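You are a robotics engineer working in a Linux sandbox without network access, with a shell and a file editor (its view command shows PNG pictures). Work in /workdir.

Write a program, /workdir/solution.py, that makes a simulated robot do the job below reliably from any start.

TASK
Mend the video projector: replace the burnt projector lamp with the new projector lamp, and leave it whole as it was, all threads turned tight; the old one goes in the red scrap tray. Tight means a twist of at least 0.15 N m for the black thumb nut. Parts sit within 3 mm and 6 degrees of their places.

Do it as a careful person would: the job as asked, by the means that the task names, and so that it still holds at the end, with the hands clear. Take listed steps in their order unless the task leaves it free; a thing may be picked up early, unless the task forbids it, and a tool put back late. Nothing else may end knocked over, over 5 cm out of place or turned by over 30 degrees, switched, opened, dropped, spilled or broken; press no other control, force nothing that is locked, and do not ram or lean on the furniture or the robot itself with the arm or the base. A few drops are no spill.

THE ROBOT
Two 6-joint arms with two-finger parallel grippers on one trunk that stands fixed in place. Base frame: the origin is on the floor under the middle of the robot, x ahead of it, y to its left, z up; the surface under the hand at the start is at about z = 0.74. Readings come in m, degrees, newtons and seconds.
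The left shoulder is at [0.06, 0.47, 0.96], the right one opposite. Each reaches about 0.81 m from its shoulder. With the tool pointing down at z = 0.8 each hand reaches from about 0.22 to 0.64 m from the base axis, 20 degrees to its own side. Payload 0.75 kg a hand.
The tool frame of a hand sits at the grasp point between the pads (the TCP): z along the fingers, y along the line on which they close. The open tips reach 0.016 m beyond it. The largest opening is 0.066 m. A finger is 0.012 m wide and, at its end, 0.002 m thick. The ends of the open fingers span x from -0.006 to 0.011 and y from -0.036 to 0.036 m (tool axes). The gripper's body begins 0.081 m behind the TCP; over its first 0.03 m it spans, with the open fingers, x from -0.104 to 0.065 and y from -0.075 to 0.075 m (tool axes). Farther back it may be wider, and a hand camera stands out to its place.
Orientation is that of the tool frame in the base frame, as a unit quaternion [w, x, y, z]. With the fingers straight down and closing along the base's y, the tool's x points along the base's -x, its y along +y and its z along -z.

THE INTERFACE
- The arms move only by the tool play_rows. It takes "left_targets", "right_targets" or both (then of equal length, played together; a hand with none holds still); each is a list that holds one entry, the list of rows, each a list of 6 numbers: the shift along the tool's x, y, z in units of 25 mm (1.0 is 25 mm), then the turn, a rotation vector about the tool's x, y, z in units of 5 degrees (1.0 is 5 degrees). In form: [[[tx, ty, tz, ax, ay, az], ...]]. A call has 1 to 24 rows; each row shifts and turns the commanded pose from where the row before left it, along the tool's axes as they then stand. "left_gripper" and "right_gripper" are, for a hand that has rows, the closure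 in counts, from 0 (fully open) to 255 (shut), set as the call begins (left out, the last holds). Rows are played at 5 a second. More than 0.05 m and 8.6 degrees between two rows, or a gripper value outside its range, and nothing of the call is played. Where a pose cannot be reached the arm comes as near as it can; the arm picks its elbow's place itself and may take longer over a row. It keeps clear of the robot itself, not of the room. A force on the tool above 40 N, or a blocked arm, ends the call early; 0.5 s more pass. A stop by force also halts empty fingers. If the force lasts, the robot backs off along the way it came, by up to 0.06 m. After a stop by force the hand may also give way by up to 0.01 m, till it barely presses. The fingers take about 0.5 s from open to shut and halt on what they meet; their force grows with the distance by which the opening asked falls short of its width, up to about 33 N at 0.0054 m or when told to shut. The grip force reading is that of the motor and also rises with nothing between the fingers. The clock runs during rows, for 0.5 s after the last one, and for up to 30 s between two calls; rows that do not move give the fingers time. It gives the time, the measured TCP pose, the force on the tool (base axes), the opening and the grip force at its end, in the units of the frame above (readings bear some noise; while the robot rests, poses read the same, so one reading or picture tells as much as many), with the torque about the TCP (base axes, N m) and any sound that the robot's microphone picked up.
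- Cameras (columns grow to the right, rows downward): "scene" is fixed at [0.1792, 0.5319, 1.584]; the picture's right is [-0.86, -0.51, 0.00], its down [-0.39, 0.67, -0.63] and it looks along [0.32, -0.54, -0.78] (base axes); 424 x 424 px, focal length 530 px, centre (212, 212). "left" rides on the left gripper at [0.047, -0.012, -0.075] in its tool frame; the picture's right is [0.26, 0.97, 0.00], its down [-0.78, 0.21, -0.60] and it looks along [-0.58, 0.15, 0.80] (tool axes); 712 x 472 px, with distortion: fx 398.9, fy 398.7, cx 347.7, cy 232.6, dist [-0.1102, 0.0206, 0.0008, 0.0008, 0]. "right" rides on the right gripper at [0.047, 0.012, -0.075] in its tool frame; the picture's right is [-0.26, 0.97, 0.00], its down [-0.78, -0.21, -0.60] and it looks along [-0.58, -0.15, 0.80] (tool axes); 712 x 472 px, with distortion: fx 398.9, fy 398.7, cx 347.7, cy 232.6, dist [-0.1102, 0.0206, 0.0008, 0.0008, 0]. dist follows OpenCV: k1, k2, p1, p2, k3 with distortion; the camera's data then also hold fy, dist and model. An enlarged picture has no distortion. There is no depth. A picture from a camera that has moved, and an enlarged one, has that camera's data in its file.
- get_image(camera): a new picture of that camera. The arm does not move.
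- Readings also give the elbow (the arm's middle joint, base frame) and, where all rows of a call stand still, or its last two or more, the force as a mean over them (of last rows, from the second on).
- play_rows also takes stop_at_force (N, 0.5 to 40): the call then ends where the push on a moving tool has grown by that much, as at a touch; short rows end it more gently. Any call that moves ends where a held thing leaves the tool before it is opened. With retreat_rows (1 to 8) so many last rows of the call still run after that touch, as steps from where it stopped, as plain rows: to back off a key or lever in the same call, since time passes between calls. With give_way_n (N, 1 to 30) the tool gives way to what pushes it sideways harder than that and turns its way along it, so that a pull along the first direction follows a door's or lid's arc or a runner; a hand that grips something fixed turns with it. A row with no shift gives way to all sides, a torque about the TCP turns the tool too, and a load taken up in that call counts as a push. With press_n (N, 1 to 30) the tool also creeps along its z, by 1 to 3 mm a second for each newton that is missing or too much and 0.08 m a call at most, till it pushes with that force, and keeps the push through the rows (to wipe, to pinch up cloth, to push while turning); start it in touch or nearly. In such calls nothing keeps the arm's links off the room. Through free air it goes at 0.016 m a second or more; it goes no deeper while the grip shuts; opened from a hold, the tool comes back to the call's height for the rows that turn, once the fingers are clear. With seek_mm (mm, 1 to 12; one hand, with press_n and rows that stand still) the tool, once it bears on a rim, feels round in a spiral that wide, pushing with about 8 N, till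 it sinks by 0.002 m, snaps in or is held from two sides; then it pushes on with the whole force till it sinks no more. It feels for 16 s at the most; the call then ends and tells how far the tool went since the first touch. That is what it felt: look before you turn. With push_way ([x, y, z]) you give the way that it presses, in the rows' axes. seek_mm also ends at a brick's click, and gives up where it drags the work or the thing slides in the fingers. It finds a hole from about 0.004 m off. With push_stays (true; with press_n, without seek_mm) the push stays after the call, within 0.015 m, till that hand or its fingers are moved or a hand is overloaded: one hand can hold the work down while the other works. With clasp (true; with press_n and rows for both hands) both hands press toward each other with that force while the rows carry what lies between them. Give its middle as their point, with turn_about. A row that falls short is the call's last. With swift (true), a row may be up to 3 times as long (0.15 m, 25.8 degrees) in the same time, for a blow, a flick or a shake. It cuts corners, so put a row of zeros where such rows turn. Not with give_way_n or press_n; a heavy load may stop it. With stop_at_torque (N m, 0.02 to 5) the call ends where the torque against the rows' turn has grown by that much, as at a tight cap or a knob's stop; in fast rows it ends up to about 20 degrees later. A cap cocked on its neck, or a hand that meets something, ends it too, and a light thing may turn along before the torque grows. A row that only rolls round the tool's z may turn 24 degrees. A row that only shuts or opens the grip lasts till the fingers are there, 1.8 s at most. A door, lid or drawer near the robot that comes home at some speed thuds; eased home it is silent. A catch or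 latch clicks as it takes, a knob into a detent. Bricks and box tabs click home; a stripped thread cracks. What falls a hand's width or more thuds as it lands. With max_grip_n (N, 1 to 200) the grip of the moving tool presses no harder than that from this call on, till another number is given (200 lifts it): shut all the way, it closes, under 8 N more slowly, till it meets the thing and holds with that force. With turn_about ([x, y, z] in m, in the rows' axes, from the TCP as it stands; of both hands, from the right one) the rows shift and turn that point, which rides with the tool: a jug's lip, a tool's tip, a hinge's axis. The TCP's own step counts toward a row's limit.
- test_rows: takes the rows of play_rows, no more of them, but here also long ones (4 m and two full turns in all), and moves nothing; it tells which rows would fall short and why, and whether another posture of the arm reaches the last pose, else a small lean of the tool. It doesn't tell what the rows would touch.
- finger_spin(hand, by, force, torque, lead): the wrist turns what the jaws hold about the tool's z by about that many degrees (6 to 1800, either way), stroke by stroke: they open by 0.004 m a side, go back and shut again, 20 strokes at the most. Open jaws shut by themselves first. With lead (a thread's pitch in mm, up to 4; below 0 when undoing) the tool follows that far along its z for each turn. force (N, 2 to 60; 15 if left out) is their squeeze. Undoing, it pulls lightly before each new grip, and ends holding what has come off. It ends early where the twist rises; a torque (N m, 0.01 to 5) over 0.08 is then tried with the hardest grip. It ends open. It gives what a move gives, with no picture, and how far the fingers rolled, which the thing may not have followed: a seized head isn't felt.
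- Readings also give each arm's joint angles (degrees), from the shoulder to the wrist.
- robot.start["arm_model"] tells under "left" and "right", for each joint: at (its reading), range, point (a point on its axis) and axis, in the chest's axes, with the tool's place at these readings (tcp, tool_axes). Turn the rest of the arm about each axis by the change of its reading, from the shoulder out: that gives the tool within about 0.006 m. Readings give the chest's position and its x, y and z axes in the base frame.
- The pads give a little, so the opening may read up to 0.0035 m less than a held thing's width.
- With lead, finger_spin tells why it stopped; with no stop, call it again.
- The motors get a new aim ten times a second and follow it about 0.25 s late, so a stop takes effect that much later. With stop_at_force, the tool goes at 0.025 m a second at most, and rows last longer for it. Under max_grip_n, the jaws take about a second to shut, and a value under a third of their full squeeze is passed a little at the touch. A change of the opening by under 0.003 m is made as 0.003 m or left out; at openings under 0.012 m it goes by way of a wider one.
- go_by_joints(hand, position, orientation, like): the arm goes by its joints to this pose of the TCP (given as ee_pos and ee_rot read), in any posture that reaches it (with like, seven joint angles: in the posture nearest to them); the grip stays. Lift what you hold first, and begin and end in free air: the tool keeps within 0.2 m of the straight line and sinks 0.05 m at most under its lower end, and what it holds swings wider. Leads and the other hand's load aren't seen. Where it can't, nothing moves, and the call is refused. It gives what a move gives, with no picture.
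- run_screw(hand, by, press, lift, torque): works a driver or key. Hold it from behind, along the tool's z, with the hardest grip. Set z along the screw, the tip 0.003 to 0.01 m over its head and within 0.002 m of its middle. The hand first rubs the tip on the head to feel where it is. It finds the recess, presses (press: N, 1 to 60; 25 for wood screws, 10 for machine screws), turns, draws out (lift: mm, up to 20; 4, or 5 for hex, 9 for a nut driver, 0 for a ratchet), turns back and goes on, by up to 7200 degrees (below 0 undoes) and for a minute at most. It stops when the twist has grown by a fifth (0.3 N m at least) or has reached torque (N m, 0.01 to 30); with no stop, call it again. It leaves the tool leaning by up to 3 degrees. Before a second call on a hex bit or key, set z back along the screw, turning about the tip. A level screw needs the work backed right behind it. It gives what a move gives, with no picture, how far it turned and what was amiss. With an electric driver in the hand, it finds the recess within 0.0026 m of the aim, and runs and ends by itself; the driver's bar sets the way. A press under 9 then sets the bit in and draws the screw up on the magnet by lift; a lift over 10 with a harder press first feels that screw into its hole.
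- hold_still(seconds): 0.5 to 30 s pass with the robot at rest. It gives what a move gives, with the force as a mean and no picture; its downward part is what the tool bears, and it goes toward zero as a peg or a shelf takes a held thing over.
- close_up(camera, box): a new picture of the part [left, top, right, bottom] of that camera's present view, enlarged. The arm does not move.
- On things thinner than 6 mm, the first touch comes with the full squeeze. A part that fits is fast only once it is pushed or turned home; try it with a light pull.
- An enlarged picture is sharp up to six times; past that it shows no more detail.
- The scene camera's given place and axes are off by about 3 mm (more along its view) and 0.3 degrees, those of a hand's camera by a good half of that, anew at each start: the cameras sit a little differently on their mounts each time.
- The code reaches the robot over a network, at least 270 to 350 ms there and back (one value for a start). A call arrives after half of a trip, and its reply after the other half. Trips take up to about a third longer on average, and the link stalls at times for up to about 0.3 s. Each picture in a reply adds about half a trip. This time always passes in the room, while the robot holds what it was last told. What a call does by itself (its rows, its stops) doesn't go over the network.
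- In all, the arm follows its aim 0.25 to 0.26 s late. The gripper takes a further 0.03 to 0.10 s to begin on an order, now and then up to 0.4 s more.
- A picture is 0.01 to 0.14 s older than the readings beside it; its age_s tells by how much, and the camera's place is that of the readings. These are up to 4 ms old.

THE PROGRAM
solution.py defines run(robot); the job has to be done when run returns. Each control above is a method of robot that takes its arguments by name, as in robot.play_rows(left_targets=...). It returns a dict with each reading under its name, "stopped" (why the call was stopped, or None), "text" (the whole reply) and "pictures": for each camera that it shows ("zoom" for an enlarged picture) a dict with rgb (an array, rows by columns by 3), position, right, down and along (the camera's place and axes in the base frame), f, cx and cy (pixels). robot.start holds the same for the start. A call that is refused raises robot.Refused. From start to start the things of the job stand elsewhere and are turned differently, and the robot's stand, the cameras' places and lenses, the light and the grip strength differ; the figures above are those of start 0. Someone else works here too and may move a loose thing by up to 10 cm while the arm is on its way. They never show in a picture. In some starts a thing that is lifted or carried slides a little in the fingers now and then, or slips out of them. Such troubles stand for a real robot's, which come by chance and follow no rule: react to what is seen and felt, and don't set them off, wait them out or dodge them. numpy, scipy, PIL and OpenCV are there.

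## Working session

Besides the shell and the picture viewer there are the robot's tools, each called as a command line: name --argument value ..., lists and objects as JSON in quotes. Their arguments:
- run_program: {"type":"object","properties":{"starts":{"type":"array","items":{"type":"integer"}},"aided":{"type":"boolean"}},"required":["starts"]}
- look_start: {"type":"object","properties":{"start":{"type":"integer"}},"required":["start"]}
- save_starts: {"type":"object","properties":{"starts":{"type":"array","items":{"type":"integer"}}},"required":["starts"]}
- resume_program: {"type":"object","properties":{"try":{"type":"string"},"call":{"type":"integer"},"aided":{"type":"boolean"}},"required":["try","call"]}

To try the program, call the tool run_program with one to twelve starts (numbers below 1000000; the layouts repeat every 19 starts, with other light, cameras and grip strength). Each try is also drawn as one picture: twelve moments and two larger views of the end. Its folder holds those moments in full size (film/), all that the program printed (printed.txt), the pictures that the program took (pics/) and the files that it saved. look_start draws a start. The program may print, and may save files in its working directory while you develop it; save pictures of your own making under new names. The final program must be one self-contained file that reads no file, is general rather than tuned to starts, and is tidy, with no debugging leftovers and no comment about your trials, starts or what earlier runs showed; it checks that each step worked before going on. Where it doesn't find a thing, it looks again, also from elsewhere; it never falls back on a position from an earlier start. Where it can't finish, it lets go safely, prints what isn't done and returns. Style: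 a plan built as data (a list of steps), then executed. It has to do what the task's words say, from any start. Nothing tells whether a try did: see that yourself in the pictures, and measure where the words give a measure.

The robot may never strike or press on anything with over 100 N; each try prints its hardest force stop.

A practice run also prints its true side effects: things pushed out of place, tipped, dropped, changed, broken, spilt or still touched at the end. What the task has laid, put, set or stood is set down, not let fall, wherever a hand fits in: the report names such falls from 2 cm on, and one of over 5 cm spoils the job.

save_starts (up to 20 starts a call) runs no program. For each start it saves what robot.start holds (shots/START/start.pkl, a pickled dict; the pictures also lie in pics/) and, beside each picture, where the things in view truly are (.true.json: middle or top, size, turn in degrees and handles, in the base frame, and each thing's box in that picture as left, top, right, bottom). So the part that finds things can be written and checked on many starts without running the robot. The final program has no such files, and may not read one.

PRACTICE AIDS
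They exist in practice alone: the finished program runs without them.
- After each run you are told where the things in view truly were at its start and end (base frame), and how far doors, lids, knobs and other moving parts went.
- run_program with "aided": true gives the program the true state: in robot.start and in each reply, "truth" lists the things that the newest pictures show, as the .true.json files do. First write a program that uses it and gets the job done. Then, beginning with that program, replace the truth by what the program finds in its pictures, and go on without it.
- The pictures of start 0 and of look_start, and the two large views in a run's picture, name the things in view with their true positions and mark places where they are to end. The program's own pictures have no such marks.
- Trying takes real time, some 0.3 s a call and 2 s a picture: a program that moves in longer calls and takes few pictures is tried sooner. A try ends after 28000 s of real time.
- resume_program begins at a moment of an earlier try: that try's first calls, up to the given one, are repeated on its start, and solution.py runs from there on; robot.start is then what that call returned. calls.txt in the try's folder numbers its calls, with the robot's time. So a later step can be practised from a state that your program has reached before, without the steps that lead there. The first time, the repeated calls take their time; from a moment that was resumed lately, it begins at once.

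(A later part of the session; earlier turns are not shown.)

```bash
cd /workdir && cat src/a_math.py src/b_shapes.py src/c_vision.py build.py; ls
```

```text
from itertools import product

import cv2
import numpy as np
from scipy.spatial import ConvexHull
from scipy.spatial.transform import Rotation

MM = 0.001
DOWN = np.diag([-1.0, 1.0, -1.0, 1.0])


class Trouble(Exception):
    """A step did not work out."""


# ---------------------------------------------------------------- poses

def pose(position=(0, 0, 0), rotation=np.eye(3)):
    T = np.eye(4)
    T[:3, :3], T[:3, 3] = rotation, position
    return T


def twist(vector):
    """Pose from a shift and a rotation vector."""
    vector = np.asarray(vector, float)
    return pose(vector[:3], cv2.Rodrigues(vector[3:])[0])


def untwist(T):
    return np.r_[T[:3, 3], Rotation.from_matrix(T[:3, :3]).as_rotvec()]


def turn(axis, degrees):
    return twist(np.r_[0, 0, 0, np.eye(3)["xyz".index(axis)] * np.radians(degrees)])


def up(height):
    return pose((0, 0, height))


def inverse(T):
    return pose(-T[:3, :3].T @ T[:3, 3], T[:3, :3].T)


def apply(T, points):
    return np.asarray(points) @ T[:3, :3].T + T[:3, 3]


def unit(v):
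    return v / (np.linalg.norm(v, axis=-1, keepdims=True) + 1e-12)


def yaw_of(T):
    """Heading in degrees, taken from the y axis."""
    return np.degrees(np.arctan2(-T[0, 1], T[1, 1]))


def tilt_of(T):
    return np.degrees(np.arccos(np.clip(abs(T[2, 2]), 0, 1)))


def nearest_rotation(columns):
    u, _, vt = np.linalg.svd(np.array(columns, float).T)
    return u @ vt


def gap(A, B):
    """Shift and rotation vector, in base axes, that lead from pose A to pose B."""
    return np.r_[B[:3, 3] - A[:3, 3], Rotation.from_matrix(B[:3, :3] @ A[:3, :3].T).as_rotvec()]


def nudged(T, vector):
    """T shifted and turned about its own origin, in base axes."""
    return pose(T[:3, 3] + vector[:3], twist(vector)[:3, :3] @ T[:3, :3])



# ---------------------------------------------------------------- shapes (in mm, origin under the middle)

DARK, LIGHT, RED, YELLOW, EITHER = range(5)
CUES = np.float32([[-1, -1, -1], [1, 1, 1], [2, -1, -1], [1, 1, -2], [1, 1, 1]]) / 3
Z = np.array([0.0, 0.0, 1.0])


def oblong(x0, x1, y0, y1):
    return [(x0, y0), (x1, y0), (x1, y1), (x0, y1)]


def circle(radius, x=0, y=0, sides=16):
    return [(x + radius * np.cos(a), y + radius * np.sin(a)) for a in np.arange(sides) * 2 * np.pi / sides]


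def edge(a, b, inward, cue, face=Z, other=-Z, spacing=3, least=1, radius=0):
    """Samples of an edge, or of the axis of a rounded one; it shows where just one of its faces is turned to the camera."""
    count = max(least, round(np.linalg.norm(b - a) / spacing))
    return [np.r_[(a + (b - a) * (i + 0.5) / count) * MM, unit(b - a), inward, face, other, cue, radius * MM]
            for i in range(count)]


def walls(corners, z):
    """Ends and outward normal of each side of a counterclockwise polygon."""
    points = np.array([(x, y, z) for x, y in corners], float)
    return [(a, b, unit(np.cross(b - a, Z))) for a, b in zip(points, np.roll(points, -1, 0))]


def patch(corners, z, cue, spacing=3, least=1):
    """Outline of a level patch that stands out from its surroundings by the cue."""
    return [sample for a, b, out in walls(corners, z) for sample in edge(a, b, -out, cue, Z, -Z, spacing, least)]


def prism(corners, bottom, top, cue, radius=0, spacing=3):
    """Silhouette of an upright prism; that of an oblong may have its edges rounded by a radius."""
    corners = corners - radius * np.sign(corners - np.mean(corners, 0))
    sides, rise, samples = walls(corners, bottom + radius), Z * (top - bottom - 2 * radius), []
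    for (a, b, out), (_, _, before) in zip(sides, sides[-1:] + sides):
        for start, end, other in ((a, b, -Z), (a + rise, b + rise, Z), (a, a + rise, before)):
            samples += edge(start, end, -out - other, cue, out, other, spacing, 1, radius)
    return samples


def hull(points):
    return ConvexHull(np.array(points) * MM).equations


def block(corners, bottom, top):
    """A solid that hides edges, slightly shrunk so that it spares its own."""
    return hull([(x, y, z) for x, y in corners for z in (bottom, top)]) + [0, 0, 0, 0.3 * MM]


def fingers(opening):
    """The fingers and their bases as solids."""
    finger = [(8, 0, 17), (8, 3.5, 17), (-3, 0, 20), (-3, 3.5, 20), (15, 0, -20), (16, 19, -20),
              (22, 0, -45), (22, 32, -45), (-23, 0, -42), (-23, 32, -42)]
    base = [(x, y, z) for x, z in circle(20, 3, -45, 12) + [(-30, -75), (25, -75)] for y in (8, 55)]
    return [hull([(x, side * (y + opening / MM / 2 - 1), z) for x, y, z in part])
            for part in (finger, base) for side in (-1, 1)]


def underside(opening):
    """Points of the hand that touch first on its way down: fingers, their bases, camera and body."""
    half = opening / MM / 2
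    layers = [(17, -6, 11, half + 4), (0, -12, 14, half + 12), (-25, -22, 24, half + 42), (-62, 30, 80, 35), (-81, -104, 65, 75)]
    return np.array([(x, y, z) for z, x0, x1, y1 in layers for x in np.linspace(x0, x1, int((x1 - x0) / 10) + 2)
                     for y in np.linspace(-y1, y1, int(y1 / 5) + 2)]) * MM


class Shape:
    """Edges to look for (outlines, and marks that look the same against any background), solids that hide edges,
    the turn in degrees after which it looks the same, and points of it that are red."""

    def __init__(self, outlines, marks=(), solids=(), period=360, red=()):
        self.edges, self.solids, self.period = np.vstack([*outlines, *marks]), solids, period
        self.middle, self.red = self.edges[:, :3].mean(0), np.reshape(red, (-1, 3)) * MM
        self.marks = Shape(marks, (), solids, period) if marks else self


def jaws(opening, camera_side):
    """The fingers' silhouettes as their camera sees them; it sits nearer to one of them."""
    near = [(14.83, 16.59, -16.54), (8.21, 0.48, 18.22), (-1.35, -0.07, 16.13), (-25.85, 6.72, -49.88)]
    far = [(16.09, 18.66, -22.28), (8.49, 0.03, 16.99), (-1.5, -0.29, 16.28), (-22.22, 5.65, -40.28)]
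    outlines = []
    for side, corners in ((camera_side, near), (-camera_side, far)):
        corners = (np.array(corners) + (0, opening / MM / 2, 0)) * (1, side, 1)
        outlines += [edge(a, b, unit(corners.mean(0) - (a + b) / 2), DARK, spacing=2) for a, b in zip(corners, corners[1:])]
    return Shape(outlines)


STUD, STUD_TOP = 56, 33
STUDS = [circle(3, 0, y) for y in (-STUD, STUD)]
BUTTONS = [circle(6.2, 48.2 + x, 140.2 + y) for x, y in ((0, 0), (18, 0), (-18, 0), (0, 19), (0, -19))]
SLOTS = [oblong(-30, 30, y - 1.5, y + 1.5) for y in (-36, -29, -22, -15, 15, 22, 29, 36)]
LID, STRIP, STRIP_GRIP = oblong(-47.8, 47.8, -71.9, 71.9), oblong(-7.9, 7.9, -63.8, 63.8), oblong(-6.75, 6.75, -19.7, 19.7)
ARROW_HEAD = [(24.9, 7.4), (30.1, 7.4), (22.1, 21.2), (14.1, 7.4), (19.2, 7.4)]
LAMP_BODY = oblong(-35.1, 35.1, -29.1, 29.1)
LAMP_SOLIDS = [block(oblong(-34, 34, -28, 28), 1, 51), block(oblong(-28.5, -17, -15.5, 15.5), 52, 67)]

PROJECTOR = Shape(
    [prism(oblong(-95.2, 95.2, -85.4, 195.3), -74, 0, LIGHT, 3.7, 6), *(prism(stud, 0, 31.7, EITHER) for stud in STUDS)],
    [patch(oblong(-39.8, 39.6, -33.55, 33.55), -0.9, DARK, 2), patch([(-31, 36.9), (-13, 36.9), (-22, 51.3)], 0, RED, 2),
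     patch(oblong(-86.8, -56.9, -64.9, 64.9), 0, YELLOW), *(patch(button, 0, DARK) for button in BUTTONS)],
    [block(oblong(-92, 92, -82, 192), -70, -5)])
COVER = Shape(
    [patch(LID, 20.8, EITHER)],
    [*(patch(slot, 21, DARK, 6, 3) for slot in SLOTS), *(patch(circle(3.95, 0, y), 20.7, EITHER) for y in (-STUD, STUD))],
    [block(LID, 0, 20.8), block(oblong(-28, 28, -6, 6), 21, 36)], 180)
BAR = Shape(
    [prism(STRIP, 0, 8.6, YELLOW), patch(STRIP_GRIP, 17, EITHER), *(patch(circle(3.7, 0, y), 8.6, EITHER) for y in (-STUD, STUD))],
    [], [block(STRIP, 0, 8.6), block(STRIP_GRIP, 8.6, 17)], 180)
NUT = Shape([prism(circle(12.75, sides=72), 5.7, 13.6, DARK)], [], [block(circle(12), 6, 13)], 0)
NEW_LAMP = Shape(
    [prism(LAMP_BODY, 0, 52.2, DARK, 1.5)],
    [patch(oblong(12, 32.2, -23.1, 23.1), 52.5, LIGHT, 2), patch([(19.2, -4.6), (24.9, -4.6)] + ARROW_HEAD, 52.5, RED, 2)],
    LAMP_SOLIDS)
OLD_LAMP = Shape(
    [prism(LAMP_BODY, 0, 52.2, EITHER, 1.5)],
    [patch(circle(9, 22.5, -12.9), 52.5, DARK), patch([(19.2, 2.1), (24.9, 2.1)] + ARROW_HEAD, 52.5, RED, 2)],
    LAMP_SOLIDS)
TRAY = Shape([patch(oblong(-61.2, 61.2, -61.2, 61.2), 28, RED, 4)], [], [], 90, [(x, y, 25) for x, y in circle(55, sides=32)])


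# ---------------------------------------------------------------- pictures

def sample(image, pixels):
    pixels = pixels.astype(np.float32)
    return cv2.remap(image, pixels[..., 0], pixels[..., 1], cv2.INTER_LINEAR, borderMode=cv2.BORDER_REPLICATE)


def hides(planes, eye, points):
    """Which points a convex solid hides from the eye."""
    rate = (points - eye) @ planes[:, :3].T + 1e-12
    reach = -(planes[:, :3] @ eye + planes[:, 3]) / rate
    enters, leaves = np.where(rate < 0, reach, -np.inf).max(1), np.where(rate > 0, reach, np.inf).min(1)
    return (enters < leaves) & (enters < 1) & (leaves > 0)


def camera_of(picture):
    return pose(picture["position"], nearest_rotation([picture["right"], picture["down"], picture["along"]]))


def merit(fit):
    _, share, count = fit
    return share * count ** 0.3


class View:
    """A picture with its camera. Solids, given with their poses, hide what is looked for."""

    def __init__(self, picture, camera):
        self.image = cv2.GaussianBlur(picture["rgb"].astype(np.float32), (0, 0), 0.8) + 14
        self.size = np.array(self.image.shape[1::-1])
        self.focal = np.array([picture["f"], picture.get("fy", picture["f"])])
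        self.centre = np.array([picture["cx"], picture["cy"]])
        self.dist = np.array(picture.get("dist", np.zeros(5)), float)
        self.pose, self.eye = camera, camera[:3, 3]
        self.solids, self.maps = [], {}

    def pixels(self, points):
        local = (points - self.eye) @ self.pose[:3, :3]
        x, y = np.clip(local[..., :2] / np.maximum(local[..., 2:], 1e-3), -2, 2).T
        k1, k2, p1, p2, _ = self.dist
        r = x * x + y * y
        k = 1 + k1 * r + k2 * r * r
        bent = [x * k + 2 * p1 * x * y + p2 * (r + 2 * x * x), y * k + p1 * (r + 2 * y * y) + 2 * p2 * x * y]
        return np.array(bent).T * self.focal + self.centre

    def ray(self, pixel):
        flat = cv2.undistortPoints(((pixel - self.centre) / self.focal).reshape(1, 1, 2), np.eye(3), self.dist)
        return self.pose[:3, :3] @ np.append(flat, 1)

    def shows(self, points, solids, margin=-4):
        pixels = self.pixels(points)
        shown = ((pixels > -margin) & (pixels < self.size + margin)).all(1)
        for place, solid in solids:
            back = inverse(place)
            shown &= ~hides(solid, apply(back, self.eye), apply(back, points))
        return shown

    def lacks_red(self, shape, T):
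        points = apply(T, shape.red)
        pixels = self.pixels(points)[self.shows(points, self.solids)]
        return len(pixels) < 3 or np.median(np.log(sample(self.image, pixels[None])) @ CUES[RED]) < 0.3

    def edges(self, shape, T, margin=-4):
        """The samples of a shape at T that should show: points, pixels, inward normals and cues."""
        E = shape.edges.copy()
        sight = apply(inverse(T), self.eye) - E[:, :3]
        across = unit(np.cross(E[:, 3:6], sight))
        E[:, :3] -= across * np.sign((across * E[:, 6:9]).sum(1, keepdims=True)) * E[:, 16:]
        E = E[(sight * E[:, 9:12]).sum(1) * (sight * E[:, 12:15]).sum(1) < 0]
        E = E[self.shows(apply(T, E[:, :3]), [(T, own) for own in shape.solids] + self.solids * (margin < 0), margin)]
        points = apply(T, E[:, :3])
        pixels = self.pixels(points)
        along, inward = (self.pixels(points + 1e-4 * E[:, i:i + 3] @ T[:3, :3].T) - pixels for i in (3, 6))
        normals = unit(along[:, ::-1] * [-1, 1])
        normals *= np.where((normals * inward).sum(1) < 0, -1, 1)[:, None]
        return E[:, :3], pixels, normals, E[:, 15].astype(int)

    def evidence(self, cue, sector, stride, pad):
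        """How much each pixel looks like an edge of one cue and direction."""
        if cue not in self.maps:
            level = cv2.GaussianBlur(np.log(self.image) @ CUES[cue], (0, 0), 0.5 * stride)
            self.maps[cue] = [cv2.Sobel(level, cv2.CV_32F, dx, 1 - dx)[::stride, ::stride] / 8 for dx in (1, 0)]
        if (cue, sector, pad) not in self.maps:
            gx, gy = self.maps[cue]
            strength = np.hypot(gx, gy) + 1e-6
            match = (gx * np.cos(sector * np.pi / 12) + gy * np.sin(sector * np.pi / 12)) / strength
            match = np.abs(match) if cue == EITHER else np.maximum(match, 0)
            match = (match ** 6 * strength ** 2 / (strength ** 2 + 0.025 ** 2)).astype(np.float32)
            self.maps[cue, sector, pad] = np.pad(cv2.GaussianBlur(match, (0, 0), 0.8), pad)
        return self.maps[cue, sector, pad]

    def slide(self, shape, T, radius):
        """Best place of a shape within some pixels of where T shows it: its score and its pose."""
        stride = 2 if self.size[0] > 500 else 1
        _, pixels, normals, cues = self.edges(shape, T, radius / 2)
        if len(pixels) < 12:
            return 0, T
        pick = slice(None, None, len(pixels) // 130 + 1)
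        sectors = np.round(np.arctan2(normals[:, 1], normals[:, 0]) * 12 / np.pi).astype(int) % 24
        r = int(radius / stride)
        total = np.zeros((2 * r + 1, 2 * r + 1), np.float32)
        for (u, v), cue, sector in zip(np.round(pixels[pick] / stride).astype(int) + r + 2, cues[pick], sectors[pick]):
            total += self.evidence(cue, sector, stride, 2 * r + 2)[v:v + 2 * r + 1, u:u + 2 * r + 1]
        shift = (np.array(np.unravel_index(total.argmax(), total.shape))[::-1] - r) * stride
        depth = (apply(T, shape.middle) - self.eye) @ self.pose[:3, 2]
        moved = (self.ray(pixels.mean(0) + shift) - self.ray(pixels.mean(0))) * depth
        return total.max() / len(pixels[pick]), pose(moved) @ T

    def measure(self, pixels, normals, cues, reach):
        """How far along each normal the nearest edge lies, within a reach in pixels, and whether there is one."""
        steps = np.arange(-reach - 1, reach + 1.1, 0.5)
        profile = sample(self.image, pixels[:, None] + steps[:, None] * normals[:, None])
        slope = ((profile[:, 2:] - profile[:, :-2]) / profile.mean(1)[:, None] * CUES[cues][:, None]).sum(2)
        slope = np.where(cues[:, None] == EITHER, np.abs(slope), slope)
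        crests = slope[:, 1:-1] * (slope[:, 1:-1] >= np.maximum(slope[:, :-2], slope[:, 2:]))
        peak = (crests / (1 + (steps[2:-2] / reach) ** 2)).argmax(1) + 1
        before, best, after = (slope[np.arange(len(peak)), peak + i] for i in (-1, 0, 1))
        bend = np.minimum(before - 2 * best + after, -1e-9)
        offset = steps[peak + 1] + np.clip(0.25 * (before - after) / bend, -0.5, 0.5)
        return offset, (best > 0.03) & (best >= before) & (best >= after)

    def fit(self, shape, T, expected, pivot, spread):
        """Pull the edges of a shape at T onto those in the picture.

        The pose may differ from the expected one by a spread (mm, degrees) about the pivot's axes.
        Gives the pose, and the share and the number of samples that lie on an edge.
        """
        stiffness = np.diag(1 / np.r_[np.array(spread[:3]) * MM, np.radians(spread[3:])] ** 2)
        back = inverse(pivot) @ expected
        state = untwist(inverse(pivot) @ T @ inverse(back))
        for reach in (10, 7, 5, 4, 3, 2, 2):
            points, pixels, normals, cues = self.edges(shape, pivot @ twist(state) @ back)
            if len(points) < 12:
                return T, 0, 0
            offset, found = self.measure(pixels, normals, cues, reach)
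            J = np.array([((self.pixels(apply(pivot @ twist(state + 1e-5 * axis) @ back, points)) - pixels)
                           * normals).sum(1) / 1e-5 for axis in np.eye(6)]).T
            change = np.zeros(6)
            for _ in range(6):
                weight = 0.5 * found / (1 + ((offset - J @ change) / (0.2 * reach + 0.1)) ** 2)
                change = np.linalg.solve(J.T @ (J * weight[:, None]) + stiffness, J.T @ (weight * offset) - stiffness @ state)
            state = state + change
        T = pivot @ twist(state) @ back
        allowed = np.maximum(1.2, 0.45 * MM * self.focal[0] / np.linalg.norm(apply(T, points) - self.eye, axis=1))
        good = found & (np.abs(offset - J @ change) < allowed) & (not (len(shape.red) and self.lacks_red(shape, T)))
        return T, good.mean(), good.sum()

    def find(self, shape, expected, pivot, spread, radius, swing, roam=0):
        """Search round the expected pose: by pixels, by degrees of heading and by metres over the table."""
        middle = apply(expected, shape.middle)
        swing = min(swing, shape.period / 2)
        yaws = np.linspace(-swing, swing, 2 * int(np.ceil(swing / (3 if swing < 20 else 6))) + 1)
        tile = np.linalg.norm(middle - self.eye) * 1.2 * radius / self.focal[0]
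        offsets = np.arange(-int(roam / tile + 0.5), int(roam / tile + 0.5) + 1) * tile
        heights = (0,) if roam or spread[2] < 3 else (-7 * MM, 0, 7 * MM)
        guesses = [self.slide(shape, pose((x, y, z)) @ expected @ turn("z", yaw), radius)
                   for x in offsets for y in offsets for z in heights for yaw in yaws]
        fits = []
        for _, T in sorted(guesses, key=lambda guess: -guess[0])[:4]:
            if roam:
                way = apply(T, shape.middle) - self.eye
                T = self.slide(shape, pose(way * (middle[2] - self.eye[2] - way[2]) / way[2]) @ T, 12)[1]
            fits.append(self.fit(shape, T, pose(*T[:3, 3][None] * [1, 1, 0] + expected[:3, 3] * Z, T[:3, :3])
                                 if roam else expected, pivot, spread))
        return max(fits, key=merit)
import sys,base64,pickle,os
# build.py [last] [run_dir first]   |  build.py final
parts=''.join(open(f'src/{f}.py').read() for f in ('a_math','b_shapes','c_vision','d_arm','e_things','f_job'))
a=sys.argv[1:]
if a and a[0]=='final': open('solution.py','w').write(parts+open('src/g_run.py').read()); sys.exit()
last=int(a[0]) if a else 99; blob=None; first=0
if len(a)>1:
    first=int(a[2]); raw=open(f'{a[1]}/ck{first}.pkl','rb').read(); blob=base64.b64encode(raw).decode(); t=pickle.loads(raw)['t']
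    print('call',[l.split()[0] for l in open(a[1]+'/calls.txt') if l[0].isdigit() and abs(float(l.split()[1])-t)<0.051])
extra=open('src/y_try.py').read() if os.path.exists('src/y_try.py') else ''
open('solution.py','w').write(parts+open('src/z_dev.py').read()+extra+f'\nBLOB={blob!r}\nFIRST,LAST={first},{last}\n')
arm0.py
build.py
bundle.py
cal.py
ckblob.py
dv.py
dv2.py
dv3.py
dv4.py
e1.py
e2.py
e3.py
e4.py
fake.py
fb.py
kin0.py
lib0.py
mont.py
pics
runs
shots
sk3.py
solution.py
src
start0
sub.py
t1.py
t2.py
tmp
vis0.py
```

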